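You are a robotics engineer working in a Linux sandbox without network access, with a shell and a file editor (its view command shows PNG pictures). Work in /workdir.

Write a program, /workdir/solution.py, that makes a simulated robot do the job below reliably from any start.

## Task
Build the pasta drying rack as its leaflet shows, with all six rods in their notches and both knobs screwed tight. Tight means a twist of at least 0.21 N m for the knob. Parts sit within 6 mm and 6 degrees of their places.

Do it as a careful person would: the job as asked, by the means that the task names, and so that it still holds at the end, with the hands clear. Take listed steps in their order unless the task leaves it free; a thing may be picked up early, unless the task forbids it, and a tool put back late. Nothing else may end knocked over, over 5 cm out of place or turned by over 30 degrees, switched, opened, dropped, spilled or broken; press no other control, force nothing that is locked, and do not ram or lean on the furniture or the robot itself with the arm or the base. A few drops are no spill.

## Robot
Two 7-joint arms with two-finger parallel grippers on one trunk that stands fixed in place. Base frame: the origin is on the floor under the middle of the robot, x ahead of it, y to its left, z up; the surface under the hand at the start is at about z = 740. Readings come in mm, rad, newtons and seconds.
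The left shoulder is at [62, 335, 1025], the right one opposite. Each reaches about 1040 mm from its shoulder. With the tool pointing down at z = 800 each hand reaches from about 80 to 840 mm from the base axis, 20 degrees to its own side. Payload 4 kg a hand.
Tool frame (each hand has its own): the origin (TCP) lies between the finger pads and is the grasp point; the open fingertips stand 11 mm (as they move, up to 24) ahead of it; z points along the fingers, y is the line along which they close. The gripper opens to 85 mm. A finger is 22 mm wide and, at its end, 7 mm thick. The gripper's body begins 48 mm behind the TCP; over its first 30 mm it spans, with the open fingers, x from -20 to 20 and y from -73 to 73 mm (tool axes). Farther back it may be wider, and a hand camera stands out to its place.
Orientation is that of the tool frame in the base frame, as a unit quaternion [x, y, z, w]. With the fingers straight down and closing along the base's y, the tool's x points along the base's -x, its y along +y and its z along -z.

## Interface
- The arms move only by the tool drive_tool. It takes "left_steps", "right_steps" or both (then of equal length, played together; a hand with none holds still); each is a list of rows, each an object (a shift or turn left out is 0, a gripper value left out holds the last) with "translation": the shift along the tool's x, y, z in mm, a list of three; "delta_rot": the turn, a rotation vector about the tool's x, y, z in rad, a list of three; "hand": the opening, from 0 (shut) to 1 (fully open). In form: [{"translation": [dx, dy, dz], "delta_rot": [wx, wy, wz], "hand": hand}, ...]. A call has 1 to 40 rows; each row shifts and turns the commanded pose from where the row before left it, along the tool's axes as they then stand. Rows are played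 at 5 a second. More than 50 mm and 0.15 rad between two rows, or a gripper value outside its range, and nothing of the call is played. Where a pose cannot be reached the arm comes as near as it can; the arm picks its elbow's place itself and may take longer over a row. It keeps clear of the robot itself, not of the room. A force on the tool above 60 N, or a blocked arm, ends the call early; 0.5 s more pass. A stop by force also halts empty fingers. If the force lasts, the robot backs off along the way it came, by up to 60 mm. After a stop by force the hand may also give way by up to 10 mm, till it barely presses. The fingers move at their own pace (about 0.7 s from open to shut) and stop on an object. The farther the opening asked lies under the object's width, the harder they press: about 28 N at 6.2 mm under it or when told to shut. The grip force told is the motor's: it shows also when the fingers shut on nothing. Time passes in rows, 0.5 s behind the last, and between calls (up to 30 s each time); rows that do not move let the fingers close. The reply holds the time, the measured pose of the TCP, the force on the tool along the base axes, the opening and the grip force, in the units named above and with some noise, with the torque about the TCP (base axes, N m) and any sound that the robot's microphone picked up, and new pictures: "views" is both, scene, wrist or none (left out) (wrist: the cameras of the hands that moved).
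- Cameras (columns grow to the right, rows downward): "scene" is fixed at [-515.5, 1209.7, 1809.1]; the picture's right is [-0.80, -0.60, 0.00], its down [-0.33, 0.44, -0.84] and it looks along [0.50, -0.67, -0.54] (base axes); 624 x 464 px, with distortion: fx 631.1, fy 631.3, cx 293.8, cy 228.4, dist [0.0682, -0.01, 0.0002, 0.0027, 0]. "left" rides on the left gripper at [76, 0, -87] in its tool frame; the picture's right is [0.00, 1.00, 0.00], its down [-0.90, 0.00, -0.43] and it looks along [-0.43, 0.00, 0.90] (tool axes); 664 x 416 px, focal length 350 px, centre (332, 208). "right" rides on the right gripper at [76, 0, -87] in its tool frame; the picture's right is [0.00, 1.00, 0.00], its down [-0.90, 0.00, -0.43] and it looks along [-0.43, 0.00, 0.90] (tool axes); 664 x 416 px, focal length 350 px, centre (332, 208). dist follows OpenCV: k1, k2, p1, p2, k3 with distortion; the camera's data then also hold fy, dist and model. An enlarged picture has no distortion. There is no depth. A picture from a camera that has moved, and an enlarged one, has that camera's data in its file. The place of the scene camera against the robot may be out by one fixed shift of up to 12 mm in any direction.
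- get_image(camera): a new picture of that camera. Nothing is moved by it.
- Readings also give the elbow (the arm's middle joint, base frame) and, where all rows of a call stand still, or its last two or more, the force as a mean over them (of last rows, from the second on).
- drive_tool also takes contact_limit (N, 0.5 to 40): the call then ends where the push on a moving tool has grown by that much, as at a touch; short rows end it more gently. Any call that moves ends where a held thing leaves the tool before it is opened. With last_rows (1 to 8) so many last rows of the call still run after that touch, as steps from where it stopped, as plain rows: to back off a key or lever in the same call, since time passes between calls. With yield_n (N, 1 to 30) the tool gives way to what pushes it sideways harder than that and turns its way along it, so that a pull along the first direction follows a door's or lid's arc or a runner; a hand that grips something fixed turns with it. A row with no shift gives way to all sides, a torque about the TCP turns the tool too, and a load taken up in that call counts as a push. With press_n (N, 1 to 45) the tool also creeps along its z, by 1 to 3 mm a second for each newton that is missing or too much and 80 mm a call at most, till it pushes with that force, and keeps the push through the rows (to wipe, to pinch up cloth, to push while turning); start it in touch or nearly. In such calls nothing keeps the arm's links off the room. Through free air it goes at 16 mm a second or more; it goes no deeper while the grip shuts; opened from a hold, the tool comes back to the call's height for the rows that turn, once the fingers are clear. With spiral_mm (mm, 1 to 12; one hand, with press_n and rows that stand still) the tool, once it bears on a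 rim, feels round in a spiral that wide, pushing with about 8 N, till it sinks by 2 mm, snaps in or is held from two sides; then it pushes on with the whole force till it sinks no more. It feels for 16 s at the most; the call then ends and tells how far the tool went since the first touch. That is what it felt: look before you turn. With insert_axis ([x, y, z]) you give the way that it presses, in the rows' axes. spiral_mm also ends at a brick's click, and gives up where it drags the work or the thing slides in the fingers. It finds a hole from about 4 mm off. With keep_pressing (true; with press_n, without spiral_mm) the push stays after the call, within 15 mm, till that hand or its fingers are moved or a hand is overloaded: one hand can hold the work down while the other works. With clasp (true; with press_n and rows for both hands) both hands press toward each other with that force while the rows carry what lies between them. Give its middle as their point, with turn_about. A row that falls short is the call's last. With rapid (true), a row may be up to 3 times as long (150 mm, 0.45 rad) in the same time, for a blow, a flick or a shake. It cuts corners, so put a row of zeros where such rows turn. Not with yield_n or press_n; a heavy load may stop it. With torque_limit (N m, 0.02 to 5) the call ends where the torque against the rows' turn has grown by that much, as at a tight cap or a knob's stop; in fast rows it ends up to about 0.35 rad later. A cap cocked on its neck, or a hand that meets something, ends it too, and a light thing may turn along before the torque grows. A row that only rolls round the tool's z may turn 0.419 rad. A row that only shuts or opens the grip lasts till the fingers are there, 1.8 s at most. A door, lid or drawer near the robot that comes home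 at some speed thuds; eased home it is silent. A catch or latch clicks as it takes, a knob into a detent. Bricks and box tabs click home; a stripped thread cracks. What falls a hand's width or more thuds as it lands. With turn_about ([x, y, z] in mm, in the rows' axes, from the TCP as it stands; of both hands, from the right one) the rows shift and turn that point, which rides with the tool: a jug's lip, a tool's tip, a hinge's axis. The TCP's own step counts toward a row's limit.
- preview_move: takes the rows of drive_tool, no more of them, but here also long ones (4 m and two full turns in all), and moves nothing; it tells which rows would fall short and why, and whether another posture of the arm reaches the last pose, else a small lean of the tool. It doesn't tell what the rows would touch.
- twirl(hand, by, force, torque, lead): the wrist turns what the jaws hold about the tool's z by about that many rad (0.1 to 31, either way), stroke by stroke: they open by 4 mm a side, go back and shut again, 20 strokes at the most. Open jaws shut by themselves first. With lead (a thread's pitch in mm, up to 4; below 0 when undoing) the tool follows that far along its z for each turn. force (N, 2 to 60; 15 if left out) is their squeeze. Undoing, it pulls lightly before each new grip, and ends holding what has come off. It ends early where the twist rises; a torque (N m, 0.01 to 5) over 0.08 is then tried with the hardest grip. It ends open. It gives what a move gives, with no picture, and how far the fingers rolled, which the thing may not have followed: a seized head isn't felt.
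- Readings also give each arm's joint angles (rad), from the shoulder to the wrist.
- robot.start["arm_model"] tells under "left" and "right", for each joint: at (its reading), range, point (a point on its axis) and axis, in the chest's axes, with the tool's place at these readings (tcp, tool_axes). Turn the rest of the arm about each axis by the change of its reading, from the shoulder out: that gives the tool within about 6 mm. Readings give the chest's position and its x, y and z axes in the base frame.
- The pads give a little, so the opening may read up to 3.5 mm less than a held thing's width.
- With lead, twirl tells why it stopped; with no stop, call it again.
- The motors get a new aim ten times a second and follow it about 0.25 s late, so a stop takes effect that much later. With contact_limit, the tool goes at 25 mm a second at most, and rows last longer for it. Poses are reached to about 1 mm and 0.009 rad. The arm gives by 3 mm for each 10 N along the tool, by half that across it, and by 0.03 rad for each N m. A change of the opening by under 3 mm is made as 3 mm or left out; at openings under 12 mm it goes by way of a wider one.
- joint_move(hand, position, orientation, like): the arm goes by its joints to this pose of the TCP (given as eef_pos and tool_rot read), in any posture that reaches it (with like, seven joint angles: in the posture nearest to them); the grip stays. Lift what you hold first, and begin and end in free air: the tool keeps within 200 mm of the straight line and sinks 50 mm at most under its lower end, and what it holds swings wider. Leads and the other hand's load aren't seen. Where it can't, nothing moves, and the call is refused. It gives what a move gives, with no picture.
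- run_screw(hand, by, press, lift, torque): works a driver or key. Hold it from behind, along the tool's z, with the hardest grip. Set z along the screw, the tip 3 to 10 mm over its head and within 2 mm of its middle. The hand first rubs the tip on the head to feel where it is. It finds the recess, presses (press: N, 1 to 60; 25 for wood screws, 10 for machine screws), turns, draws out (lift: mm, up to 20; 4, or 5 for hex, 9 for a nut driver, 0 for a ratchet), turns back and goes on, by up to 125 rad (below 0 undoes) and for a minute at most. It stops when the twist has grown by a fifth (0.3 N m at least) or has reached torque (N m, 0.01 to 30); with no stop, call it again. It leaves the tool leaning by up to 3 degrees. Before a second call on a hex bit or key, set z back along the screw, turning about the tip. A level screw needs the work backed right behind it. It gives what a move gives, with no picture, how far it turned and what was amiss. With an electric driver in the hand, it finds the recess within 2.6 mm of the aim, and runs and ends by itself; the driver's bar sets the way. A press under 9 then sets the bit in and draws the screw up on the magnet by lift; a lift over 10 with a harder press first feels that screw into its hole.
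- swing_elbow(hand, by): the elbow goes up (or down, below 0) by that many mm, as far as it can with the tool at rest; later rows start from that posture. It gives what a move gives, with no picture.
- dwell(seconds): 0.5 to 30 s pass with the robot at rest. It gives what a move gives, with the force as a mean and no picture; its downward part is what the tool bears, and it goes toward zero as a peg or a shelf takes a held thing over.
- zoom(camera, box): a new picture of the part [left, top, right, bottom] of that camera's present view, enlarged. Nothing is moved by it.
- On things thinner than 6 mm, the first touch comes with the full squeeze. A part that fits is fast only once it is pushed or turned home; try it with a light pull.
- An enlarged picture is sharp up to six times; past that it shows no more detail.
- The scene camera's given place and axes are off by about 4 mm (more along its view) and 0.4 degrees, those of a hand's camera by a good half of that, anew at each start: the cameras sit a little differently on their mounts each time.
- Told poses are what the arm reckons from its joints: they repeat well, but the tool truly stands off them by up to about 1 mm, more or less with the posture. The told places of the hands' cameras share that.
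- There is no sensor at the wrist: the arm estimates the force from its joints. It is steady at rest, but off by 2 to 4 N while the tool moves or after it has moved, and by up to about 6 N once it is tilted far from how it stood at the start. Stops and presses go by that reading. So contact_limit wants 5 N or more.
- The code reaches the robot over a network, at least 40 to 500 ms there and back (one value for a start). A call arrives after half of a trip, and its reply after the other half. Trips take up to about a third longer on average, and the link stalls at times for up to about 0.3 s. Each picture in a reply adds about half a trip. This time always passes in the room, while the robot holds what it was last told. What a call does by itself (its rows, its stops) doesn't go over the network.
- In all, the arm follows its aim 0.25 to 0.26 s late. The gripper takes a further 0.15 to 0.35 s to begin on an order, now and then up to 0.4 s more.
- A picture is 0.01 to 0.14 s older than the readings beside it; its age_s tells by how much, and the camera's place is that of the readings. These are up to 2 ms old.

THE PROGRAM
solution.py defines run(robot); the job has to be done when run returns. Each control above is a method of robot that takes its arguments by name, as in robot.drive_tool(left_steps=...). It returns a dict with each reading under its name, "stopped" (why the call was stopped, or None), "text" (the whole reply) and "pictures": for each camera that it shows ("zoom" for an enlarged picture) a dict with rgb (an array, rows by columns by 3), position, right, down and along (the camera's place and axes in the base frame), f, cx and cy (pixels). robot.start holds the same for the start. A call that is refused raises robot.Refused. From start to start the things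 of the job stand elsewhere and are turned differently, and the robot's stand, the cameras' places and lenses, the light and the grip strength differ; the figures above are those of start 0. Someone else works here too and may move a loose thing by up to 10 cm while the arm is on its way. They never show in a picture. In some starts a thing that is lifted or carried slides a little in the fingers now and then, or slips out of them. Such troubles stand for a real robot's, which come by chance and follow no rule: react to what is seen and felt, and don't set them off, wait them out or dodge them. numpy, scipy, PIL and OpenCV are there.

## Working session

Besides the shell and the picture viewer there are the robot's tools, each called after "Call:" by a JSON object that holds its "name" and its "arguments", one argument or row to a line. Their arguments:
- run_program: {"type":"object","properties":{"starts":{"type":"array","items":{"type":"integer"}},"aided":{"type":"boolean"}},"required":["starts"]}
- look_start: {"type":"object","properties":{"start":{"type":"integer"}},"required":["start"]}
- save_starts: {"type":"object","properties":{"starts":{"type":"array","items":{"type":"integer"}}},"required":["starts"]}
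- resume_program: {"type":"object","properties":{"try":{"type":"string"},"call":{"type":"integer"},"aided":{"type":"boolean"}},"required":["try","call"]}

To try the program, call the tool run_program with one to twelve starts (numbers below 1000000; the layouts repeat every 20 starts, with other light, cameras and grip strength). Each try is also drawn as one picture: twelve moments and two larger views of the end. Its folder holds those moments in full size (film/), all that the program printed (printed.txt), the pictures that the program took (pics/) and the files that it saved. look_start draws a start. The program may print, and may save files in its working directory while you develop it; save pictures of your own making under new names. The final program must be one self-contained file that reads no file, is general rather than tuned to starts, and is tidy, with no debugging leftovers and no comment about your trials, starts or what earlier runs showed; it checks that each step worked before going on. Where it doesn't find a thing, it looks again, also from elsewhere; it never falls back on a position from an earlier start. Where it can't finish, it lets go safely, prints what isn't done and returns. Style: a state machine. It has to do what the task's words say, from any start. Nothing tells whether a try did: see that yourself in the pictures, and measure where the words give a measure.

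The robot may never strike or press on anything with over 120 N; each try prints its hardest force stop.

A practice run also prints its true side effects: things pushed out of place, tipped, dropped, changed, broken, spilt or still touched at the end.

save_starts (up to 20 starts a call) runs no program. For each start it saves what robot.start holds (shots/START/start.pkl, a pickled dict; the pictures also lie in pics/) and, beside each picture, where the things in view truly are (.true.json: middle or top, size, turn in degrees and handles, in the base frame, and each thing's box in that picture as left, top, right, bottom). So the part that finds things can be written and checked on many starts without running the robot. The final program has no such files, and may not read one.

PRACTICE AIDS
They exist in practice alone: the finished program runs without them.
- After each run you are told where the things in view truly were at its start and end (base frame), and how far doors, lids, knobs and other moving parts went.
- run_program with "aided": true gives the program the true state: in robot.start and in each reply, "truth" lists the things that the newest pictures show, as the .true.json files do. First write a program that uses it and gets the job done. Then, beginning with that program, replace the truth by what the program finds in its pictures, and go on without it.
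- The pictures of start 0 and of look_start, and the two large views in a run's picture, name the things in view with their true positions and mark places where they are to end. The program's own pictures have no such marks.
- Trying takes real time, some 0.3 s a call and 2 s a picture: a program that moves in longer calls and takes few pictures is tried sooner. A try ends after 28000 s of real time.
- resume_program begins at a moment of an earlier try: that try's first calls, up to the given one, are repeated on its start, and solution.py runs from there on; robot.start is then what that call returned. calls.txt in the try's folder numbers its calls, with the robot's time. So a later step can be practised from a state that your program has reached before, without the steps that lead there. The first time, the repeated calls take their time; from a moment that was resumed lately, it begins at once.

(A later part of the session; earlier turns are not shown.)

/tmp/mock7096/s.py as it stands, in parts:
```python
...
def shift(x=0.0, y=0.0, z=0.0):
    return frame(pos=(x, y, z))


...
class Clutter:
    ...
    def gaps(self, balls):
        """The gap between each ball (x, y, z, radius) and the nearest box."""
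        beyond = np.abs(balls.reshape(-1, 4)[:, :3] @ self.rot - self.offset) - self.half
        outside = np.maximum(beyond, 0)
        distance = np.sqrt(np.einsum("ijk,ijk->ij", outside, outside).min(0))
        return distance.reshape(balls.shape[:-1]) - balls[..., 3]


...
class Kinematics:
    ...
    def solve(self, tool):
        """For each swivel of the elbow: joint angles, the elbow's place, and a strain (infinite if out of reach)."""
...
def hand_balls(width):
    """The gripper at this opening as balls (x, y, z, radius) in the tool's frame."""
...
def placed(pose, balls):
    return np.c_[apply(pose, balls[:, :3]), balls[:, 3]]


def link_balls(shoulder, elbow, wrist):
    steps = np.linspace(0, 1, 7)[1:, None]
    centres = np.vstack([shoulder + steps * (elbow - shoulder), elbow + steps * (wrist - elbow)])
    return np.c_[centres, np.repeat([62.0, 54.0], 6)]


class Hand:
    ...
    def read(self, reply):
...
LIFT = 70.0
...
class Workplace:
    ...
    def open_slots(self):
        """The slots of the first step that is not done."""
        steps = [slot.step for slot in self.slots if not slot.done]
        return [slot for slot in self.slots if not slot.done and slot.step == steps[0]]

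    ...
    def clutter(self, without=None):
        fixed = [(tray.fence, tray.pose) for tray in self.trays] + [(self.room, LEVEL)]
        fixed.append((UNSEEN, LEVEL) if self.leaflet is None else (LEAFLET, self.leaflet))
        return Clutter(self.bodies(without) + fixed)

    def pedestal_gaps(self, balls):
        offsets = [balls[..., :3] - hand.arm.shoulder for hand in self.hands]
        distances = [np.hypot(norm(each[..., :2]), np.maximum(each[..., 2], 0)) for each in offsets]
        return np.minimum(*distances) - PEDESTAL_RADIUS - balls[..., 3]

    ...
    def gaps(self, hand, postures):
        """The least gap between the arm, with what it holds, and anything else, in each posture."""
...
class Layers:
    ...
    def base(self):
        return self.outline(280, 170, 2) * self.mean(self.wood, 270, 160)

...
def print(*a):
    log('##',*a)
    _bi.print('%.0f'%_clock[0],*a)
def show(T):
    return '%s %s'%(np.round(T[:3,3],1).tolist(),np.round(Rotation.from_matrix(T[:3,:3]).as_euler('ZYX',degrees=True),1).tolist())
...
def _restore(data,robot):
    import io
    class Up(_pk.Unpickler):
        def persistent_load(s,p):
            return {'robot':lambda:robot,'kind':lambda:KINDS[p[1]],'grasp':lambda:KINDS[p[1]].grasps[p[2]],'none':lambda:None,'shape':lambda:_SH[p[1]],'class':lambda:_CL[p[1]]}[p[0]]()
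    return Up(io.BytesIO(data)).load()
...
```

```bash
cd /workdir; cat dev/p7_job.py
```

```text
# ----------------------------------------------------------------------------
# The job
# ----------------------------------------------------------------------------

TOUCH = 8.0
THREAD_PITCH = 1.0
TIGHT = 0.30
SEATED = (4.5, 4.0)
ON_STUD = (10.0, 12.0)
SCREWED_DOWN = 3.0
HEADROOM = 45.0
PATIENCE = 7
PECKS = [(0, 0), (1, 0), (-1, 0), (0, 1), (0, -1), (2, 0), (-2, 0), *rectangle(2.2, 2.2)]


class State(enum.Enum):
    SURVEY = enum.auto()
    CHOOSE = enum.auto()
    APPROACH = enum.auto()
    PICK = enum.auto()
    LAY_DOWN = enum.auto()
    ALIGN = enum.auto()
    INSERT = enum.auto()
    SCREW = enum.auto()
    CHECK = enum.auto()
    REVIEW = enum.auto()
    RECOVER = enum.auto()
    FINISH = enum.auto()
    END = enum.auto()


class Job:
    """The state machine that builds the rack. Each state is a method that gives the next state."""

    def __init__(self, robot):
        self.robot = robot
        self.place = Workplace(robot)
        self.finder = Finder(self.place)
        self.plan = None
        self.way_out = None
        self.stale = False
        self.reviewed = 0
        self.progress, self.troubles, self.carries, self.alignments = 0, 0, 0, 0

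    def run(self, state=State.SURVEY):
        while state is not State.END:
            try:
                state = getattr(self, state.name.lower())()
            except (Trouble, self.robot.Refused) as trouble:
                print(f"{state.name}: {trouble}")
                self.troubles += 1
                if state is State.FINISH:
                    state = State.END
                else:
                    state = State.RECOVER if self.troubles < PATIENCE + 2 else State.FINISH
        self.report()

    def report(self):
        left = Counter(slot.kind.name for slot in self.place.slots if not slot.done)
        if left:
            print("Not done:", ", ".join(f"{name} ({count})" for name, count in left.items()))
        else:
            print("The rack is built and both knobs are tight.")

    # Looking

    def look_twice(self, hand, part):
        """Pictures of a part from here and from a little to the side, where the hand then stays."""
        views = [hand.look(part.corners)]
        for side in (65, -65, 35, -35):
            aside = shift(z=15) @ hand.tool @ shift(40 if part.kind is RODS else 0, side)
            if self.place.within_reach(hand, aside):
                hand.drive(aside)
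                return views + [hand.look(part.corners)]
        return views

    def find_load(self, hand, view, far=True):
        """The held part's pose in the hand, or None. The pads fix it across; along them it may slide and swing."""
        load, views = hand.load, [view.in_tool_frame()]
        shape, across = load.kind.shape, np.abs(load.pose[1, :3]) > 0.8
        screens = [(body, inv(view.tool) @ pose) for body, pose in self.place.bodies()]

        def deviation(slack):
            if shape is KNOB:
                return spread(0.6 + slack / 3, (1 + slack, 1 + slack, 4 + slack))
            return spread(np.where(across, 0.7, slack + shape.axis), np.where(across, slack, 0.5))

        best = unmoved = Fit(views, shape, load.pose, deviation(0.4), screens)
        for slack in (3.0, 12.0):
            fit = Fit(views, shape, load.pose, deviation(slack), screens)
            best = fit if fit.support > best.support + 0.08 else best
        if far and unmoved.support < SURE and shape is not KNOB:
            guesses = [turn("y", swing) @ load.pose @ shift(*slide * shape.axis)
                       for swing in range(-45, 46, 15) for slide in range(-90, 91, 15)]
            fit = best_fit(views, shape, guesses, deviation(6.0), screens)
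            end_on = abs(unit(views[0].camera[:3, 3]) @ fit.pose[:3, :3] @ shape.axis) > 0.93
            best = fit if fit.support > SURE and fit.gain() > 1.25 * best.gain() and not end_on else best
        return best.pose if best.support > SEEN else None

    def measure_load(self, hand, view):
        """Bring the held part's pose in the hand up to date; gives how far it has moved, in mm and degrees."""
        before, pose = hand.load.pose, self.find_load(hand, view)
        hand.load.sure = pose is not None
        if pose is None:
            raise Trouble(f"the {hand.load.kind.name} can't be made out in the hand")
        hand.load.pose = pose
        return gap(before, pose)

    def measure_height(self, hand, seat):
        """How high the held part's nose still stands over the seat."""
        load, pose = hand.load, self.find_load(hand, hand.look(), far=False)
        load.pose = load.pose if pose is None else pose
        return apply(hand.tool @ load.pose, load.kind.nose)[:, 2].max() - apply(seat, load.kind.nose)[:, 2].max()

    def measure_supports(self, slot, views, mm):
        """Bring the rack's model into line with what these views show of a slot's supports."""
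        place, parts = self.place, self.place.supports(slot)
        if not parts:
            fit = Fit(views, BASE, place.base, spread((mm, mm, 0.5), (0.1, 0.1, mm / 3)), place.bodies()[1:])
            if fit.length < IN_SIGHT:
                return False
            if fit.support < SEEN:
                raise Lost("the base is not where it was")
            place.move_rack(fit.pose @ inv(place.base))
        found = False
        for part in parts:
            main = part.kind is parts[0].kind
            deviation = spread((mm, mm, 0.7), (0.3, 0.3, 0.8)) if main else spread((1, 1, 0.4), (0.2, 0.2, 0.8))
            fit = Fit(views, part.kind.shape, part.pose, deviation, place.bodies(part))
            if main and fit.length > (3 if found else 1) * IN_SIGHT and fit.support < LIKELY:
                raise Lost(f"a {part.kind.name} of the rack is not where it was")
            if fit.support < LIKELY or (main and fit.length < IN_SIGHT):
                continue
            if main and not found:
                top = apply(inv(part.pose), (place.base @ slot.pose)[:3, 3]) * (part.kind is POSTS)
                place.move_rack(shift(*(apply(fit.pose, top) - apply(part.pose, top))))
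            part.pose, found = fit.pose, True
        return found or not parts

    # States

    def survey(self):
        if self.troubles >= PATIENCE:
            return State.FINISH
        self.finder.survey()
        self.stale = False
        return State.CHOOSE

    def choose(self):
        place = self.place
        if self.stale:
            return State.SURVEY
        done = sum(slot.done for slot in place.slots)
        if done > self.progress:
            self.progress, self.troubles, self.carries = done, 0, 0
        slots = place.open_slots()
        if self.reviewed < done and (not slots or (slots[0].kind is KEEPERS and len(slots) == 2)):
            return State.REVIEW
        if not slots:
            return State.FINISH
        self.carries += 1
        if self.carries > 3 * PATIENCE:
            return State.FINISH

        kind = slots[0].kind
        for part in [part for part in place.loose if part.kind is kind and not part.sure]:
            if not self.finder.inspect(part):
                place.loose.remove(part)
        parts = [part for part in place.loose if part.kind is kind]
        for part, slot in itertools.product(parts, slots):
            part.normalise()
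            if not slot.part and within(place.misfit(slot, part), ON_STUD if kind is KNOBS else SEATED):
                place.loose.remove(part)
                slot.part = part
                return State.CHOOSE
        if loose_knobs := [slot for slot in slots if slot.part]:
            self.plan = place.tightening_plan(loose_knobs[0])
        elif not parts:
            raise Lost(f"no loose {kind.name} is in sight")
        else:
            self.plan = place.direct_plan(parts, slots)
            for part in parts:
                self.plan = self.plan or place.regrasp_plan(part, slots)
        if not self.plan:
            for part in parts:
                part.failed, part.sure = (), False
            raise Trouble(f"no {kind.name} can be gripped so that it reaches its place")
        return State.APPROACH

    def approach(self):
        """Go to the part and see whether it and its neighbours still lie so that the grip will do."""
        place, part, pick = self.place, self.plan.part, self.plan.pick
        hand, kind = pick.hand, part.kind
        hand.grip(pick.grasp.opening)
        try:
            place.travel(hand, shift(*pick.door) @ part.pose @ pick.grasp.tool, pick.joints)
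        except Blocked:
            part.failed += ((hand, pick.grasp),)
            return State.CHOOSE
        views = self.look_twice(hand, part)
        fit = refit(views, part, place.screens(part))
        if fit.support < SEEN:
            raise Lost(f"the {kind.name} is not where it was")
        part.pose = nearest_twin(fit.pose, kind.twins, part.pose)
        part.normalise()
        for other in place.loose:
            if other.sure and other is not part and gap(other.pose, part.pose)[0] < 80:
                fit = confirm(views, other, place.screens(other))
                if fit.merit() > SURE:
                    other.pose = fit.pose
        access = place.access(hand, pick.grasp, kind.shape, part.pose, LIFT, place.clutter(part))
        if not access or not within(gap(part.pose, pick.pose), (25, 15)):
            return State.CHOOSE
        self.plan.pick = access
        return State.PICK

    def pick(self):
        place, part, pick = self.place, self.plan.part, self.plan.pick
        hand, grasp = pick.hand, pick.grasp
        tool = pick.pose @ grasp.tool
        hand.drive(shift(*pick.door) @ tool)
        self.way_out = hand, hand.tool, grasp.opening
        hand.descend(shift(*pick.door * 0.4) @ tool, [(0, 0, fingertip(grasp.opening))], unit(pick.door), 0.7)
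        hand.drive(tool, 5, contact_limit=TOUCH)
        hand.rest()
        if gap(hand.tool, tool)[0] > 3.5:
            part.failed += ((hand, grasp),)
            raise Lost(f"the fingers met something on their way to the {part.kind.name}")
        hand.grip(0)
        hand.rest()
        if abs(hand.width - grasp.width) > 4:
            part.failed += ((hand, grasp),)
            raise Lost(f"the fingers missed the {part.kind.name}")
        if part in place.built:
            return State.SCREW

        place.loose.remove(part)
        hand.load, hand.load_width = Part(part.kind, inv(hand.tool) @ part.pose), hand.width
        hand.load.pose[1, 3] = 0.0
        self.way_out = hand, shift(z=LIFT) @ hand.tool, grasp.opening
        hand.nudge(LIFT * UP, 15)
        self.way_out, self.alignments = None, 0
        if not within(self.measure_load(hand, hand.look()), (15, 12)):
            raise Trouble(f"the {part.kind.name} has slid in the fingers")
        return State.ALIGN if self.plan.slot else State.LAY_DOWN

    def lay_down(self):
        """Set the held part on its free place; by feel alone where its pose in the hand is unknown or allows no better."""
        place, put = self.place, self.plan.put
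        hand, load = put.hand, put.hand.load
        tool = put.pose @ put.grasp.tool
        self.come_over(put, tool, LIFT)
        pose = self.find_load(hand, hand.look())
        load.pose = inv(put.grasp.tool) if pose is None else pose
        if pose is not None and (adapted := place.as_held(put, put.pose, LIFT)):
            put, tool = adapted, put.pose @ inv(pose)
            place.travel(hand, shift(z=LIFT) @ tool, put.joints)
            hand.drive(shift(z=LIFT if self.stale else 14) @ tool)
        else:
            self.stale = True
        self.way_out = hand, shift(z=LIFT) @ tool, put.grasp.opening
        for _ in range(3):
            hand.drive(shift(z=-4) @ tool, 3, contact_limit=TOUCH - 2)
            if hand.tool[2, 3] < tool[2, 3] + 10:
                break
        place.loose.append(self.let_go(put))
        return State.CHOOSE

    def come_over(self, access, tool, height):
        """Carry the load to this height over a pose of the tool or, since it may slide on the way, to well above it."""
        with contextlib.suppress(Blocked):
            return self.place.travel(access.hand, shift(z=height + HEADROOM) @ tool, access.joints)
        self.place.travel(access.hand, shift(z=height) @ tool, access.joints)

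    def let_go(self, access):
        """Ease off, open and leave; gives the part as it was left."""
        hand = access.hand
        hand.rest()
        if hand.force[2] > 4:
            hand.nudge(0.3 * (hand.force[2] - 2) * UP)
        part = Part(hand.load.kind, hand.tool @ hand.load.pose)
        hand.load = None
        self.way_out = hand, shift(*access.door) @ hand.tool, access.grasp.opening
        self.leave()
        return part

    def leave(self):
        """Go back into free air the way the hand came, with open fingers unless they hold a part."""
        hand, tool, opening = self.way_out
        self.way_out = None
        if not hand.load:
            hand.grip(opening)
        hand.drive(tool, 15)

    def align(self):
        """Hold the part over its seat and measure both, from two places; begin again if the part slides meanwhile."""
        place, slot, put = self.place, self.plan.slot, self.plan.put
        hand, kind = put.hand, slot.kind
        self.alignments += 1
        seat = place.seat(slot, put.pose)
        self.come_over(put, seat @ put.grasp.tool, kind.hover)
        self.measure_load(hand, hand.look())
        put = place.as_held(put, seat, kind.hover)
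        if not put or self.alignments > 3:
            raise Trouble(f"the {kind.name} has slid too far in the fingers")
        self.plan.put = put
        place.travel(hand, shift(z=kind.hover) @ seat @ inv(hand.load.pose), put.joints)
        views = []
        for x, y, up in kind.sights:
            tool = shift(z=kind.hover + up) @ seat @ inv(hand.load.pose)
            tool = shift(*(x * unit(tool[:3, 0] * (1, 1, 0)) + y * tool[:3, 1])) @ tool
            if not place.within_reach(hand, tool, 1.0):
                tool = shift(z=kind.hover) @ seat @ inv(hand.load.pose) @ shift(y=np.sign(y) * 30)
            hand.drive(tool)
            views.append(hand.look())
            if not within(self.measure_load(hand, views[-1]), (8, 6)):
                hand.nudge(HEADROOM * UP)
                return State.ALIGN
            found = self.measure_supports(slot, views, 4.0 - len(views))
            seat = place.seat(slot, seat)
        if not found:
            raise Lost(f"the place for the {kind.name} is not in sight")
        hand.drive(shift(z=kind.hover + kind.sights[-1][2]) @ seat @ inv(hand.load.pose))
        return State.INSERT

    def insert(self):
        """Lower the part by feel; where it lands on a rim, try again a little to one side."""
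        slot, put = self.plan.slot, self.plan.put
        hand, kind = put.hand, slot.kind
        seat = self.place.seat(slot, put.pose)
        for x, y in np.multiply(PECKS[:5] if self.alignments == 1 else PECKS, kind.play):
            tool = seat @ inv(hand.load.pose)
            self.way_out = hand, shift(z=kind.hover) @ tool, put.grasp.opening
            tool = shift(*x * np.cross(tool[:3, 1], UP) + y * tool[:3, 1]) @ tool
            hand.descend(shift(z=kind.entry + 3) @ tool, apply(hand.load.pose, kind.nose))
            hand.drive(shift(z=kind.stop) @ tool, kind.pace, contact_limit=TOUCH)
            height = self.measure_height(hand, seat)
            if height > kind.home and kind is POSTS:
                hand.feel_in()
                height = self.measure_height(hand, seat)
            if height > kind.home:
                hand.nudge(max(kind.entry + 3 - height, 3) * UP, 8)
            elif kind is KNOBS:
                slot.part, slot.tight, hand.load = Part(kind, hand.tool @ hand.load.pose), False, None
                return State.SCREW
            else:
                slot.part = self.let_go(put)
                return State.CHECK
        self.leave()
        if self.alignments < 2:
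            return State.ALIGN
        raise Trouble(f"the {kind.name} doesn't go in")

    def screw(self):
        """Turn the knob, which the fingers hold on its stud, till the twist rises with the knob down on the keeper."""
        place, slot, put = self.place, self.plan.slot, self.plan.put
        hand, knob = put.hand, slot.part
        seat = place.seat(slot)
        for _ in range(8):
            self.way_out = hand, shift(*put.door) @ hand.tool, KNOB_OPENING
            stopped = hand.twirl(3 * np.pi, TIGHT, THREAD_PITCH)
            fit = confirm([hand.look()], knob, place.screens(knob))
            if fit.support < LIKELY:
                place.loose.append(Part(KNOBS, knob.pose, sure=False))
                slot.part = None
                raise Lost("the knob is not on its stud")
            knob.pose = fit.pose
            if stopped and knob.pose[2, 3] - seat[2, 3] < SCREWED_DOWN:
                slot.tight = True
                self.way_out = hand, shift(*put.door) @ hand.tool, KNOB_OPENING
                self.leave()
                return State.CHECK
            hand.nudge(knob.pose[:3, 3] - (hand.tool @ inv(put.grasp.tool))[:3, 3])
            if stopped:
                hand.twirl(-2 * np.pi, TIGHT, -THREAD_PITCH)
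        raise Trouble("the knob doesn't come tight")

    def check(self):
        place, slot = self.place, self.plan.slot
        hand, part = self.plan.put.hand, slot.part
        views = self.look_twice(hand, part)
        fit = confirm(views, part, place.screens(part))
        if fit.support > SEEN:
            part.pose = fit.pose
            self.measure_supports(slot, views, 2.0)
            part.pose = fit.pose
            part.normalise()
        if fit.support < SEEN or not within(place.misfit(slot, part), SEATED):
            slot.part, part.sure = None, False
            place.loose.append(part)
        return State.CHOOSE

    def review(self):
        """Look over the top of the rack: is everything still in its seat?"""
        place = self.place
        tops = [slot for slot in place.slots if slot.part and slot.kind in (RODS, KEEPERS, KNOBS)]
        views = self.finder.close_views(np.vstack([slot.part.corners for slot in tops]), 330, place.screens())
        for slot in tops:
            part = slot.part
            fit = confirm(views, part, place.screens(part))
            seen = Part(part.kind, fit.pose)
            if not place.bears(slot) and (fit.support < LIKELY or not within(place.misfit(slot, seen), (5, 5))):
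                slot.part, part.sure = None, False
                place.loose.append(part)
        self.reviewed = len(tops) + 4
        return State.CHOOSE

    def recover(self):
        """Get clear of the work, lay back what the hand holds, and look at everything anew."""
        self.stale = True
        for hand in self.place.hands:
            hand.still = False
            with contextlib.suppress(Lost):
                hand.rest()
        if self.way_out:
            self.leave()
        if self.plan and self.plan.pick.hand.load:
            self.plan.put, self.plan.slot = self.plan.pick, None
            return State.LAY_DOWN
        return State.SURVEY

    def finish(self):
        """Set down what is still held, by feel, and stand both arms clear."""
        if self.way_out:
            self.leave()
        for hand in self.place.hands:
            if hand.load:
                hand.nudge((TABLE_Z - hand.tool[2, 3]) * UP, 5, contact_limit=TOUCH)
                self.let_go(self.plan.pick)
        for hand in self.place.hands:
            self.place.park(hand)
        return State.END


def run(robot):
    Job(robot).run()
```

```bash
cd /workdir; cat dev/devhooks.py dev/jobhooks.py; cat dev/t25.py; cat dev/sv.py; cat dev/rep.py; cat dev/resume.sh; cat dev/lg.sh; ls runs | tail -15
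```

```text
import pickle as _pk, time as _tm, os as _os, builtins as _bi
_log=open('log.txt','w',buffering=1); _n=[0]; _clock=[0]; VERBOSE=[True]; _fits=open('fits.pkl','wb')
def log(*a):
    _bi.print('%6.1f'%_clock[0],*a,file=_log)
def print(*a):
    log('##',*a)
    _bi.print('%.0f'%_clock[0],*a)
def show(T):
    return '%s %s'%(np.round(T[:3,3],1).tolist(),np.round(Rotation.from_matrix(T[:3,:3]).as_euler('ZYX',degrees=True),1).tolist())
def sh6(six): return '['+' '.join('%.2f'%x for x in six*[1,1,1,57.3,57.3,57.3])+']'
np.set_printoptions(precision=2,suppress=True,linewidth=200)
import warnings; warnings.filterwarnings('ignore','Gimbal')
_look=Hand.look
def _look2(self,*a,**k):
    v=_look(self,*a,**k); _n[0]+=1; v.n=_n[0]
    _pk.dump(dict(png=cv2.imencode('.png',v.rgb)[1],f=v.focal,c=v.centre,camera=v.camera,tool=v.tool,width=v.width,side=self.side,
                  load=self.load and (self.load.kind.name,self.load.pose)),open('v%03d.pkl'%v.n,'wb'))
    return v
Hand.look=_look2
_fit=Fit.__init__
def _fit2(self,views,shape,guess,deviation,screens=(),*a,**k):
    _fit(self,views,shape,guess,deviation,screens,*a,**k)
    if VERBOSE[0]:
        ns=[getattr(v,'n',0) for v in views]; held=bool(views) and views[0].tool is LEVEL
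        log('   fit',shape.name+'*'*held,ns,show(self.pose),'d',sh6(untwist(inv(guess)@self.pose)),'sup %.2f len %d'%(self.support,self.length))
        _pk.dump((ns,shape.name,guess,deviation,self.pose,[(s.name,p) for s,p in screens],self.support,held),_fits); _fits.flush()
Fit.__init__=_fit2
_cal=calibrate
def calibrate(hand,*a):
    VERBOSE[0]=False; m=hand.mount
    try: p=_cal(hand,*a)
    finally: VERBOSE[0]=True
    log('calibrated',hand.side,len(a[0]),sh6(untwist(inv(m)@hand.mount)),show(p)); return p
_read=Hand.read
def _read2(self,reply):
    self.reply=reply; _clock[0]=reply['clock']
    if reply['stopped']: log('   STOP',self.side,reply['stopped'][:150])
    extra=[l for l in reply['text'].split('\n') if l.strip() and not l.startswith(('left_','right_','clock','chest','left joints','right joints'))]
    if extra and not reply['stopped']: log('   >>',self.side,' | '.join(extra)[:300])
    _read(self,reply)
Hand.read=_read2
_jump=Hand.jump
def _jump2(self,goal,joints):
    t=_clock[0]; _jump(self,goal,joints)
    log('  jump',self.side,show(goal),'dq %.2f'%np.abs(self.joints-joints).max(),'dt %.1f'%(_clock[0]-t))
Hand.jump=_jump2
_drive=Hand.drive
def _drive2(self,goal,pace=30.0,**o):
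    _drive(self,goal,pace,**o)
    if o: log('  guarded',self.side,'left',(self.tool[:3,3]-goal[:3,3]).round(1),'F',self.force)
Hand.drive=_drive2
_descend=Hand.descend
def _descend2(self,goal,points,*a,**k):
    t=_clock[0]; _descend(self,goal,points,*a,**k)
    log('  descended',(apply(self.tool,points)-apply(goal,points)).round(2).tolist(),'dt %.1f'%(_clock[0]-t))
Hand.descend=_descend2
_rest=Hand.rest
def _rest2(self):
    T=self.tool; s=self.still; _rest(self)
    if not s and gap(T,self.tool)[0]>0.15: log('  creep',sh6(untwist(inv(T)@self.tool)))
Hand.rest=_rest2


_calls=[0]
class _Spy:
    def __init__(self,robot): self._r=robot; self.truth=list(robot.start.get('truth',[]))
    def __getattr__(self,name):
        f=getattr(self._r,name)
        if name in('start','Refused'): return f
        def g(**k):
            _calls[0]+=1; r=f(**k)
            if r.get('truth'):
                for t in r['truth']:
                    self.truth=[o for o in self.truth if not(o['name']==t['name'] and norm(np.subtract(o['centre'],t['centre']))<8)]+[t]
            return r
        return g
def _state(job):
    for h in getattr(job,'place',job).hands: h.reply=None
    import io
    class Pk(_pk.Pickler):
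        def persistent_id(s,o):
            if o is job.robot: return ('robot',)
            if isinstance(o,Kind): return ('kind',KINDS.index(o))
            if isinstance(o,Grasp) and any(o in k.grasps for k in KINDS): return ('grasp',)+[(i,k.grasps.index(o)) for i,k in enumerate(KINDS) if o in k.grasps][0]
            if isinstance(o,View): return ('none',)
            if isinstance(o,Shape) and o in _SH.values(): return ('shape',[k for k in _SH if _SH[k] is o][0])
            if isinstance(o,type) and o.__name__ in _CL: return ('class',o.__name__)
    b=io.BytesIO(); Pk(b).dump(job); return b.getvalue()
_SH={k:v for k,v in globals().items() if isinstance(v,Shape)}
_CL={c.__name__:c for c in (Shape,Job,Workplace,Finder,Hand,Kinematics,Part,Slot,Tray,Plan,Access,Grasp)}
def _restore(data,robot):
    import io
    class Up(_pk.Unpickler):
        def persistent_load(s,p):
            return {'robot':lambda:robot,'kind':lambda:KINDS[p[1]],'grasp':lambda:KINDS[p[1]].grasps[p[2]],'none':lambda:None,'shape':lambda:_SH[p[1]],'class':lambda:_CL[p[1]]}[p[0]]()
    return Up(io.BytesIO(data)).load()
def _wrap(name):
    f=getattr(Job,name)
    def g(self):
        p=self.plan
        log('STATE',name,'call',_calls[0],*([p.part.kind.name,p.pick.hand.side,'tilt %d/%d'%tuple(angle((a.pose@a.pose[:0].sum() if 0 else a.pose@a.grasp.tool)[:3,2],-UP) for a in(p.pick,p.put)),show(p.part.pose),'->',show(p.put.pose)] if name=='approach' else []))
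        open('s%04d_%s.pkl'%(_calls[0],name),'wb').write(_state(self))
        return f(self)
    setattr(Job,name,g)
for _s in State:
    if hasattr(Job,_s.name.lower()): _wrap(_s.name.lower())
def _truth_trays(T,W):
    out=[Tray(shift(*t['centre'][:2],750)@turn('z',t['yaw']+90),CRADLES if 'rod' in t['name'] else RIM) for t in T if 'board' in t['name']]
    if not any(t.fence is RIM for t in out):
        p=min([p for p in W.loose if p.kind is POSTS],key=lambda p:p.pose[1,3]).pose
        out.append(Tray(shift(*p[:2,3],750)@turn('z',heading(p[:3,2]))@shift(-27,100),RIM))
    if not any(t.fence is CRADLES for t in out):
        p=max([p for p in W.loose if p.kind is KEEPERS],key=lambda p:p.pose[0,3]).pose
        out.append(Tray(shift(*p[:2,3],750)@turn('z',heading(p[:3,0]*np.sign(p[0,0])))@shift(-133.3,0),CRADLES))
    return out
def _truth_survey(self):
    W=self.place; views=self.overview(); T=W.robot.truth; W.loose=[]
    for t in T:
        c=shift(*t['centre'])@turn('z',t['yaw']); n=t['name']
        if n=='rack base': W.base=shift(*t['centre'][:2],794)@turn('z',t['yaw'])
        elif 'leaflet' in n: W.leaflet=shift(*t['centre'][:2],740)@turn('z',t['yaw'])@shift(0,-96,0)@turn('x',-29)
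        elif n=='post': W.loose.append(Part(POSTS,c@turn('x',90)))
        elif n=='notched arm': W.loose.append(Part(ARMS,c))
        elif n=='rod': W.loose.append(Part(RODS,c@turn('z',90)@turn('x',90)))
        elif n=='keeper strip': W.loose.append(Part(KEEPERS,c))
        elif n=='knob': W.loose.append(Part(KNOBS,c if t['tilt']<60 else c@turn('y',90)@turn('z',22.5),sure=False))
    W.trays=_truth_trays(T,W)
    if W.leaflet is None: W.leaflet=shift(790,120,740)@turn('z',-85)@shift(0,-96,0)@turn('x',-29)
    for h in list(self.uncalibrated): self.calibrate(h)
def _quiet(f):
    def g(*a,**k):
        v=VERBOSE[0]; VERBOSE[0]=False
        try: return f(*a,**k)
        finally: VERBOSE[0]=v
    return g
_bf=_quiet(best_fit)
def best_fit(views,shape,guesses,deviation,screens):
    f=_bf(views,shape,guesses,deviation,screens)
    if VERBOSE[0]:
        ns=[getattr(v,'n',0) for v in views]; g=min(guesses,key=lambda g:sum(gap(g,f.pose)))
        log('   best',shape.name,ns,show(f.pose),'d',sh6(untwist(inv(g)@f.pose)),'sup %.2f len %d'%(f.support,f.length))
        _pk.dump((ns,shape.name,g,deviation,f.pose,[(s.name,p) for s,p in screens],f.support,False),_fits); _fits.flush()
    return f
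find_bars=_quiet(find_bars)
_fp=Finder.find_parts
def _fp2(self,views):
    W=self.place; t=_tm.process_time()
    _pk.dump(dict(views=[(v.n,v.camera) for v in views],truth=W.robot.truth,state=_state(W)),open('survey%d.pkl'%self.surveys,'wb'))
    _fp(self,views)
    log('FOUND %.0fs'%(_tm.process_time()-t),len(W.built),'built;',len(W.trays),'trays; base',show(W.base))
    for p in W.loose:
        e=[norm(p.pose[:3,3]-t['centre']) for t in W.robot.truth if t['name']==p.kind.name]
        log('     ',p.kind.name,show(p.pose),'err %.0f'%min(e) if e else '')
    if SURVEY_ONLY: raise SystemExit
Finder.find_parts=_fp2
SURVEY_ONLY=False; RESUME=None; PRE=None
def run(robot):
    spy=_Spy(robot)
    if RESUME:
        import base64
        job=_restore(base64.b64decode(RESUME[2]),spy); _calls[0]=RESUME[0]
        r=spy.dwell(seconds=0.5)
        for h in job.place.hands: h.read(r)
        if PRE: PRE(job)
        log('resumed'); job.run(State[RESUME[1].upper()])
    else:
        try: Job(spy).run()
        except SystemExit: pass
_mf=Workplace.misfit
def _mf2(self,slot,part):
    import sys
    m=_mf(self,slot,part); who=sys._getframe(1).f_code.co_name
    if who!='choose' or m[0]<15:
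        T=sorted((t for t in getattr(self.robot,'truth',[]) if t['name']==part.kind.name),key=lambda t:norm(part.pose[:3,3]-t['centre']))
        log('## misfit',who,part.kind.name,np.round(m,1),part.pose[:3,3].round(1),*[(t['centre'],t['yaw'],t['tilt']) for t in T[:1]])
    return m
Workplace.misfit=_mf2
exec(open('dev/sv.py').read())
J=_restore(open(sys.argv[1],'rb').read(),None); W=J.place
print([(show(t.pose),t.fence is CRADLES) for t in W.trays])
slots=W.open_slots(); kind=slots[0].kind; parts=[p for p in W.loose if p.kind is kind]
def d(pair): return (pair[0].side,kind.grasps.index(pair[1]))
for p in parts: p.normalise(); print(show(p.pose),[d(k) for k in W.pick_accesses(p)])
for s in slots: print('slot',show(W.base@s.pose),[d(k) for k in W.seat_accesses(s,list(itertools.product(W.hands,kind.grasps)),W.clutter())])
for p in W.loose: print(p.kind.name,show(p.pose))
import glob,time,os
os.makedirs('/tmp/sv%d'%os.getpid(),exist_ok=True); os.chdir('/tmp/sv%d'%os.getpid())
for f in sorted(glob.glob('/workdir/dev/p[1-7]_*.py'))+['/workdir/dev/'+x for x in('devhooks.py','jobhooks.py','dbg.py')]: exec(open(f).read())
os.chdir('/workdir'); print=_bi.print
sys.path.insert(0,'dev'); from mont import mont
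def R(key): return sorted(glob.glob('runs/'+key))[-1]
def survey_data(r,k=1):
    D=pickle.load(open(f'{r}/survey{k}.pkl','rb')); V=[]
    for n,c in D['views']: v=loadview(r,n); v.camera=c; V.append(v)
    return D,V
def tpose(t):
    c=shift(*t['centre'])@turn('z',t['yaw']); n=t['name']
    return {'post':(POST,c@turn('x',90)),'notched arm':(ARM,c),'rod':(ROD,c@turn('z',90)@turn('x',90)),'keeper strip':(KEEPER,c),'knob':(KNOB,c),'rack base':(BASE,c@shift(z=27)),'rod board':(BOARD,c@turn('z',90)@shift(z=-3)),'post board':(BOARD,c@turn('z',90)@shift(z=-3))}.get(n)
def rep(f,*pairs):
    f='/workdir/dev/'+f; s=open(f).read()
    for a,b in pairs:
        assert s.count(a)==1,(f,a,s.count(a)); s=s.replace(a,b)
    open(f,'w').write(s)
def between(f,a,b,new):
    f='/workdir/dev/'+f; s=open(f).read(); i=s.index(a); j=s.index(b,i) if b else len(s)
    open(f,'w').write(s[:i]+new+s[j:])
#!/bin/bash
# resume.sh state.pkl : dev build that resumes from a saved state
cd /workdir; dev/build.sh; b=$(basename $1 .pkl); n=$((10#${b:1:4})); echo "RESUME=($n,'${b:6}','$(base64 -w0 $1)')" >> solution.py; [ -n "$2" ] && cat $2 >> solution.py; python3 -m py_compile solution.py
#!/bin/bash
# lg.sh run t0 t1 : log lines between sim times, without moves
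awk -v a=$2 -v b=$3 '$1+0>=a && $1+0<=b' /workdir/runs/$1/log.txt | grep -v " jump \| creep " | cut -c1-${4:-175}
020_start53
020_start54
020_start55
021_start56
021_start57
021_start58
021_start59
021_start60
021_start61
021_start62
021_start63
021_start64
021_start65
021_start66
021_start67
```

```bash
cd /workdir; export OMP_NUM_THREADS=1; python3 dev/t25.py runs/021_start60/s0458_choose.pkl; cat dev/mock.py; cat dev/t23.py
```

```text
[('[408.63, -252.26, 749.17] [-2.58, -0.41, 0.52]', True), ('[411.17, 354.35, 749.77] [-0.05, 0.18, -0.38]', False)]
[303.94, -247.47, 764.79] [177.38, 0.0, 89.63] [('left', 4), ('left', 5), ('left', 6), ('left', 7), ('left', 8), ('left', 9), ('left', 10), ('left', 11), ('left', 18), ('left', 19), ('left', 20), ('left', 21), ('left', 22), ('left', 23), ('left', 25), ('right', 8), ('right', 9), ('right', 10), ('right', 11), ('right', 20), ('right', 21), ('right', 22), ('right', 23), ('right', 25)]
[341.0, -249.18, 764.59] [177.19, 0.0, 90.0] [('left', 4), ('left', 5), ('left', 6), ('left', 7), ('left', 8), ('left', 9), ('left', 10), ('left', 11), ('left', 18), ('left', 19), ('left', 20), ('left', 21), ('left', 22), ('left', 23), ('left', 24), ('left', 25), ('right', 2), ('right', 3), ('right', 4), ('right', 5), ('right', 6), ('right', 7), ('right', 8), ('right', 9), ('right', 10), ('right', 11), ('right', 16), ('right', 17), ('right', 18), ('right', 19), ('right', 20), ('right', 21), ('right', 22), ('right', 23), ('right', 24), ('right', 25)]
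[378.52, -250.01, 764.14] [177.3, 0.0, 90.15] [('left', 4), ('left', 5), ('left', 6), ('left', 7), ('left', 8), ('left', 9), ('left', 10), ('left', 11), ('left', 13), ('left', 18), ('left', 19), ('left', 20), ('left', 21), ('left', 22), ('left', 23), ('left', 24), ('left', 25), ('left', 27), ('right', 2), ('right', 3), ('right', 4), ('right', 5), ('right', 6), ('right', 7), ('right', 8), ('right', 9), ('right', 10), ('right', 11), ('right', 13), ('right', 16), ('right', 17), ('right', 18), ('right', 19), ('right', 20), ('right', 21), ('right', 22), ('right', 23), ('right', 24), ('right', 25), ('right', 27)]
slot [417.83, -20.85, 953.97] [104.51, -0.12, 90.12] []
rod [303.94, -247.47, 764.79] [177.38, 0.0, 89.63]
rod [341.0, -249.18, 764.59] [177.19, 0.0, 90.0]
rod [378.52, -250.01, 764.14] [177.3, 0.0, 90.15]
keeper strip [541.71, -258.91, 762.94] [-2.35, -0.99, 0.81]
keeper strip [496.29, -255.84, 763.69] [-2.75, 1.66, -0.31]
knob [246.0, 215.45, 760.0] [0.0, 0.0, 0.0]
knob [264.55, 429.45, 760.0] [0.0, 0.0, 0.0]
# offline kinematic dry run: mock.py starts...
import sys,os,pickle,glob,time,numpy as np
sys.path.insert(0,'/workdir/dev'); from lay import things
src=''.join(open(f).read() for f in sorted(glob.glob('/workdir/dev/p[0-9]_*.py'))+['/workdir/dev/devhooks.py','/workdir/dev/jobhooks.py'])
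d=f'/tmp/mock{os.getpid()}'; os.makedirs(d,exist_ok=True); os.chdir(d); open('s.py','w').write(src)
exec(compile(src,d+'/s.py','exec'))
class Fit:
    def __init__(s,views,shape,guess,dev,screens=()): s.pose=guess; s.support=1; s.length=500; s.information=np.eye(6); s.shape=shape
    def merit(s): return 1
    gain=merit
calibrate=lambda h,v,s,p,d:p
Finder.survey=_truth_survey
levelled=lambda v,f,s:f
refit=lambda v,p,s:Fit(v,p.kind.shape,p.pose,0)
def _insp(s,p):
    log('inspect',len(s.close_views(p.corners,220))); p.sure=True; return True
Finder.inspect=_insp
_JOB=[None]; _ji=Job.__init__
def _ji2(s,r): _ji(s,r); _JOB[0]=s
Job.__init__=_ji2
class Mock:
    class Refused(Exception): pass
    def __init__(s,n):
        s.start=pickle.load(open(f'/workdir/shots/{n}/start.pkl','rb')); s.start['truth']=things(n); s.t=0; s.calls=0; s.pics=0
        chest=frame(np.array(s.start['chest axes']).T,s.start['chest position'])
        s.k={h:Kinematics(s.start['arm_model'][h],chest) for h in('left','right')}
        s.q={h:np.array(s.start[h+'_joint angles']) for h in s.k}; s.T={h:s.k[h].forward(s.q[h])[2] for h in s.k}; s.w={h:85 for h in s.k}
    def reply(s,**k):
        s.calls+=1; s.t+=0.3; r=dict(stopped=None,text='',clock=s.t,pictures={}); r.update(k)
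        for h in s.k: r.update({h+'_tool_rot':Rotation.from_matrix(s.T[h][:3,:3]).as_quat(),h+'_eef_pos':s.T[h][:3,3],h+'_joint angles':s.q[h],h+'_grip_width':s.w[h],h+'_finger_force':0,h+'_contact_force':[0,0,0],h+'_torque':[0,0,0]})
        return r
    def dwell(s,seconds): s.t+=seconds; return s.reply()
    def joint_move(s,hand,position,orientation,like):
        s.t+=np.abs(s.q[hand]-like).max()/0.33+0.5; s.q[hand]=np.array(like); s.T[hand]=frame(Rotation.from_quat(orientation).as_matrix(),position); return s.reply()
    def drive_tool(s,left_steps=None,right_steps=None,**o):
        h='left' if left_steps else 'right'; rows=left_steps or right_steps; s.t+=0.5+0.2*len(rows)
        for r in rows:
            assert norm(r.get('translation',[0,0,0]))<=50
            s.T[h]=s.T[h]@twist(np.r_[r.get('translation',[0,0,0]),r.get('delta_rot',[0,0,0])])
            if 'hand' in r: s.w[h]=r['hand']*85 or _JOB[0].plan.pick.grasp.width
            q,_,c=s.k[h].solve(s.T[h]); ch=np.where(np.isfinite(c),np.abs(q-s.q[h]).max(1),np.inf)
            if 'translation' not in r: pass
            elif ch.min()>0.6: _bi.print('  !! drive out of reach',h,show(s.T[h]),sys._getframe(5).f_code.co_name,sys._getframe(6).f_code.co_name)
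            else: s.q[h]=q[np.argmin(ch)]
        return s.reply()
    def twirl(s,hand,by,**k): s.t+=30; s.w[hand]=45; return s.reply(stopped='torque')
    def get_image(s,camera): s.pics+=1; return s.reply(pictures=s.start['pictures'])
    def zoom(s,camera,box): s.pics+=1; return s.reply(pictures={'zoom':s.start['pictures'][camera]})
_pk.dump=lambda *a:None; _state=lambda j:b''
if os.environ.get('PATCH'): exec(open('/workdir/'+os.environ['PATCH']).read())
for n in map(int,sys.argv[1:]):
    m=Mock(n); t=time.time(); run(m); _bi.print(n,'sim %.0f s, calls %d, pics %d, real %.0f s, built %d'%(m.t,m.calls,m.pics,time.time()-t,len(_JOB[0].place.built)),d,flush=True)
exec(open('dev/sv.py').read())
VERBOSE[0]=False
def side(r,n): return pickle.load(open(f'{r}/v{n:03d}.pkl','rb'))['side']
def bundle(views,mount,pose,first_mount,first_pose,prior,floor=spread(0.3,0.1),fs=1.0):
    f0=[v.focal for v in views]
    for v in views: v.focal*=fs
    for stage in range(4):
        normal=np.diag(prior); right=-prior*np.r_[untwist(inv(first_mount)@mount),untwist(inv(first_pose)@pose)]
        chi=0; sups=[]
        for view in views:
            view.camera=view.tool@mount
            fit=Fit([view],BASE,pose,spread(3.0,1.0) if stage<2 else spread(1.0,0.4))
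            if fit.support<0.5: continue
            to_own=inv(pose)@view.camera
            rot,lever=to_own[:3,:3],np.cross(np.eye(3),to_own[:3,3])
            J=np.c_[-np.block([[rot,lever@rot],[np.zeros((3,3)),rot]]),np.eye(6)]
            w=np.linalg.inv(np.linalg.inv(fit.information+1e-6*np.eye(6))+np.diag(floor**2))
            e=untwist(inv(pose)@fit.pose); chi+=e@w@e; sups.append(fit.support)
            normal+=J.T@w@J; right+=J.T@w@e
        step=np.linalg.solve(normal,right); mount,pose=mount@twist(step[:6]),pose@twist(step[6:])
    for v,f in zip(views,f0): v.focal=f
    return mount,pose,chi,np.mean(sups),np.sqrt(np.diag(np.linalg.inv(normal)))
if __name__=='__main__':
  for key in sys.argv[1:]:
    r=R(key); D=pickle.load(open(f'{r}/survey1.pkl','rb')); W=_restore(D['state'],None)
    t=[t for t in D['truth'] if t['name']=='rack base'][0]; T=nearest_twin(tpose(t)[1],HALF_TURNS,W.base)
    last=max(n for n,c in D['views'])
    for h in W.hands:
        V=[loadview(r,n) for n in range(1,last+9) if side(r,n)==h.side]
        m0=inv(V[0].tool)@V[0].camera
        for v in V: v.camera=v.tool@h.mount
        V=[v for v in V if Fit([v],BASE,W.base,spread(3,1.)).length>700]
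        print(key,h.side,len(V),'old',sh6(untwist(inv(m0)@h.mount)))
        for fs in (0.99,0.995,1,1.005,1.01):
            P=shift(*W.base[:2,3],794)@turn('z',heading(W.base[:3,0]))
            m,p,chi,sup,sd=bundle(V,h.mount,P,m0,P,np.r_[spread((2.5,2.5,5),0.3),spread((5,5,1),(.15,.15,3))]**-2.,fs=fs)
            print('    fs',fs,sh6(untwist(inv(m0)@m)),sh6(untwist(inv(T)@p)),'chi %.0f sup %.3f'%(chi,sup))
        print('    sd',sh6(sd[:6]))
```

```bash
cd /workdir; export OMP_NUM_THREADS=1; cat > dev/t26.py <<'EOF'
exec(open('dev/sv.py').read())
J=_restore(open(sys.argv[1],'rb').read(),None); W=J.place
slots=W.open_slots(); kind=slots[0].kind; s=slots[0]; clutter=W.clutter()
print('base',show(W.base))
for sl in W.slots:
    if sl.part: print(sl.kind.name, show(sl.part.pose), 'nominal', show(W.base@sl.pose))
for hand in W.hands:
  for gi,grasp in enumerate(kind.grasps[:14]):
    for tw in kind.twins:
        pose=W.base@s.pose@tw; tool=pose@grasp.tool; rise=kind.hover
        joints,elbows,strain=hand.arm.solve(tool)
        if not np.isfinite(strain).any(): print(hand.side,gi,'no reach'); continue
        own=hand_balls(grasp.opening); fingers=own[:,3]<8
        tools=[tool,shift(z=rise)@tool,shift(z=LIFT)@tool]
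        sol=[hand.arm.solve(t) for t in tools]
        worst=np.max([np.where(np.abs(e[0]-joints).max(1)<1,e[2],np.inf) for e in sol],0)
        balls=np.array([placed(t,own) for t in tools]); room=clutter.gaps(balls)-np.where(fingers,.5,5)
        k=np.argmin(worst)
        links=[link_balls(hand.arm.shoulder,so[1][k],e[:3,3]-hand.arm.wrist*e[:3,2]) for so,e in zip(sol,tools)]
        print(hand.side,gi,'worst %.1f'%worst.min(),'room fingers %.1f body %.1f'%(room[:,fingers].min(),room[:,~fingers].min()),'ped %.0f'%W.pedestal_gaps(balls).min(),'links %.0f'%clutter.gaps(np.array(links)).min())
EOF
python3 dev/t26.py runs/021_start60/s0458_choose.pkl
```

```text
base [401.89, 39.42, 794.11] [14.51, 0.12, 0.12]
post [290.92, 8.38, 870.57] [-165.64, 0.36, -0.57] nominal [290.75, 10.49, 870.34] [14.51, 0.12, 0.12]
post [512.9, 66.74, 870.0] [14.38, 0.03, 0.28] nominal [513.42, 68.11, 869.87] [-165.49, -0.12, -0.12]
notched arm [290.31, 7.18, 949.11] [14.6, 0.91, -0.17] nominal [290.95, 10.38, 949.34] [14.51, 0.12, 0.12]
notched arm [513.82, 65.96, 948.36] [-165.28, -0.58, 0.11] nominal [513.62, 67.99, 948.87] [-165.49, -0.12, -0.12]
rod [408.97, 8.87, 954.38] [104.41, -0.0, 89.9] nominal [409.31, 12.07, 954.05] [104.51, -0.12, 90.12]
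rod [395.89, 63.53, 954.48] [104.47, 0.0, 89.98] nominal [395.28, 66.28, 954.16] [104.51, -0.12, 90.12]
rod [389.15, 97.4, 952.75] [-75.59, 0.0, 89.93] nominal [386.77, 99.2, 954.23] [104.51, -0.12, 90.12]
left 0 worst 0.0 room fingers -0.5 body 16.0 ped 271 links 106
left 0 worst 1.0 room fingers -0.5 body 15.7 ped 373 links 166
left 1 worst 0.0 room fingers -0.5 body 16.0 ped 233 links 106
left 1 worst 1.0 room fingers -0.5 body 15.7 ped 384 links 166
left 2 worst 0.0 room fingers -0.5 body 19.2 ped 308 links 124
left 2 worst 0.4 room fingers -0.5 body 19.0 ped 351 links 208
left 3 worst 0.0 room fingers -0.5 body 19.2 ped 258 links 124
left 3 worst 0.4 room fingers -0.5 body 19.0 ped 383 links 208
left 4 worst 0.0 room fingers -0.5 body 20.7 ped 338 links 143
left 4 worst 0.0 room fingers -0.5 body 20.6 ped 328 links 191
left 5 worst 0.0 room fingers -0.5 body 20.7 ped 286 links 143
left 5 worst 0.0 room fingers -0.5 body 20.6 ped 373 links 191
left 6 worst 0.0 room fingers -0.5 body 20.6 ped 359 links 163
left 6 worst 0.0 room fingers -0.5 body 20.6 ped 308 links 163
left 7 worst 0.0 room fingers -0.5 body 20.6 ped 308 links 163
left 7 worst 0.0 room fingers -0.5 body 20.6 ped 359 links 163
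left 8 worst 0.0 room fingers -0.5 body 20.6 ped 373 links 191
left 8 worst 0.0 room fingers -0.5 body 20.7 ped 286 links 143
left 9 worst 0.0 room fingers -0.5 body 20.6 ped 328 links 191
left 9 worst 0.0 room fingers -0.5 body 20.7 ped 338 links 143
left 10 worst 0.4 room fingers -0.5 body 19.0 ped 383 links 208
left 10 worst 0.0 room fingers -0.5 body 19.2 ped 258 links 124
left 11 worst 0.4 room fingers -0.5 body 19.0 ped 351 links 208
left 11 worst 0.0 room fingers -0.5 body 19.2 ped 308 links 124
left 12 worst 1.0 room fingers -0.5 body 15.7 ped 384 links 166
left 12 worst 0.0 room fingers -0.5 body 16.0 ped 233 links 106
left 13 worst 1.0 room fingers -0.5 body 15.7 ped 373 links 166
left 13 worst 0.0 room fingers -0.5 body 16.0 ped 271 links 106
right 0 worst 0.1 room fingers -0.5 body 16.0 ped 271 links 80
right 0 worst inf room fingers -0.5 body 15.7 ped 373 links 129
right 1 worst 0.2 room fingers -0.5 body 16.0 ped 233 links 92
right 1 worst inf room fingers -0.5 body 15.7 ped 384 links 129
right 2 worst 0.1 room fingers -0.5 body 19.2 ped 308 links 95
right 2 worst 1.0 room fingers -0.5 body 19.0 ped 351 links 98
right 3 worst 0.1 room fingers -0.5 body 19.2 ped 258 links 85
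right 3 worst 0.9 room fingers -0.5 body 19.0 ped 383 links 102
right 4 worst 0.0 room fingers -0.5 body 20.7 ped 338 links 94
right 4 worst 0.2 room fingers -0.5 body 20.6 ped 328 links 94
right 5 worst 0.0 room fingers -0.5 body 20.7 ped 286 links 89
right 5 worst 0.1 room fingers -0.5 body 20.6 ped 373 links 102
right 6 worst 0.0 room fingers -0.5 body 20.6 ped 359 links 98
right 6 worst 0.0 room fingers -0.5 body 20.6 ped 308 links 93
right 7 worst 0.0 room fingers -0.5 body 20.6 ped 308 links 93
right 7 worst 0.0 room fingers -0.5 body 20.6 ped 359 links 98
right 8 worst 0.1 room fingers -0.5 body 20.6 ped 373 links 102
right 8 worst 0.0 room fingers -0.5 body 20.7 ped 286 links 89
right 9 worst 0.2 room fingers -0.5 body 20.6 ped 328 links 94
right 9 worst 0.0 room fingers -0.5 body 20.7 ped 338 links 94
right 10 worst 0.9 room fingers -0.5 body 19.0 ped 383 links 102
right 10 worst 0.1 room fingers -0.5 body 19.2 ped 258 links 85
right 11 worst 1.0 room fingers -0.5 body 19.0 ped 351 links 98
right 11 worst 0.1 room fingers -0.5 body 19.2 ped 308 links 95
right 12 worst inf room fingers -0.5 body 15.7 ped 384 links 129
right 12 worst 0.2 room fingers -0.5 body 16.0 ped 233 links 92
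right 13 worst inf room fingers -0.5 body 15.7 ped 373 links 129
right 13 worst 0.1 room fingers -0.5 body 16.0 ped 271 links 80
```

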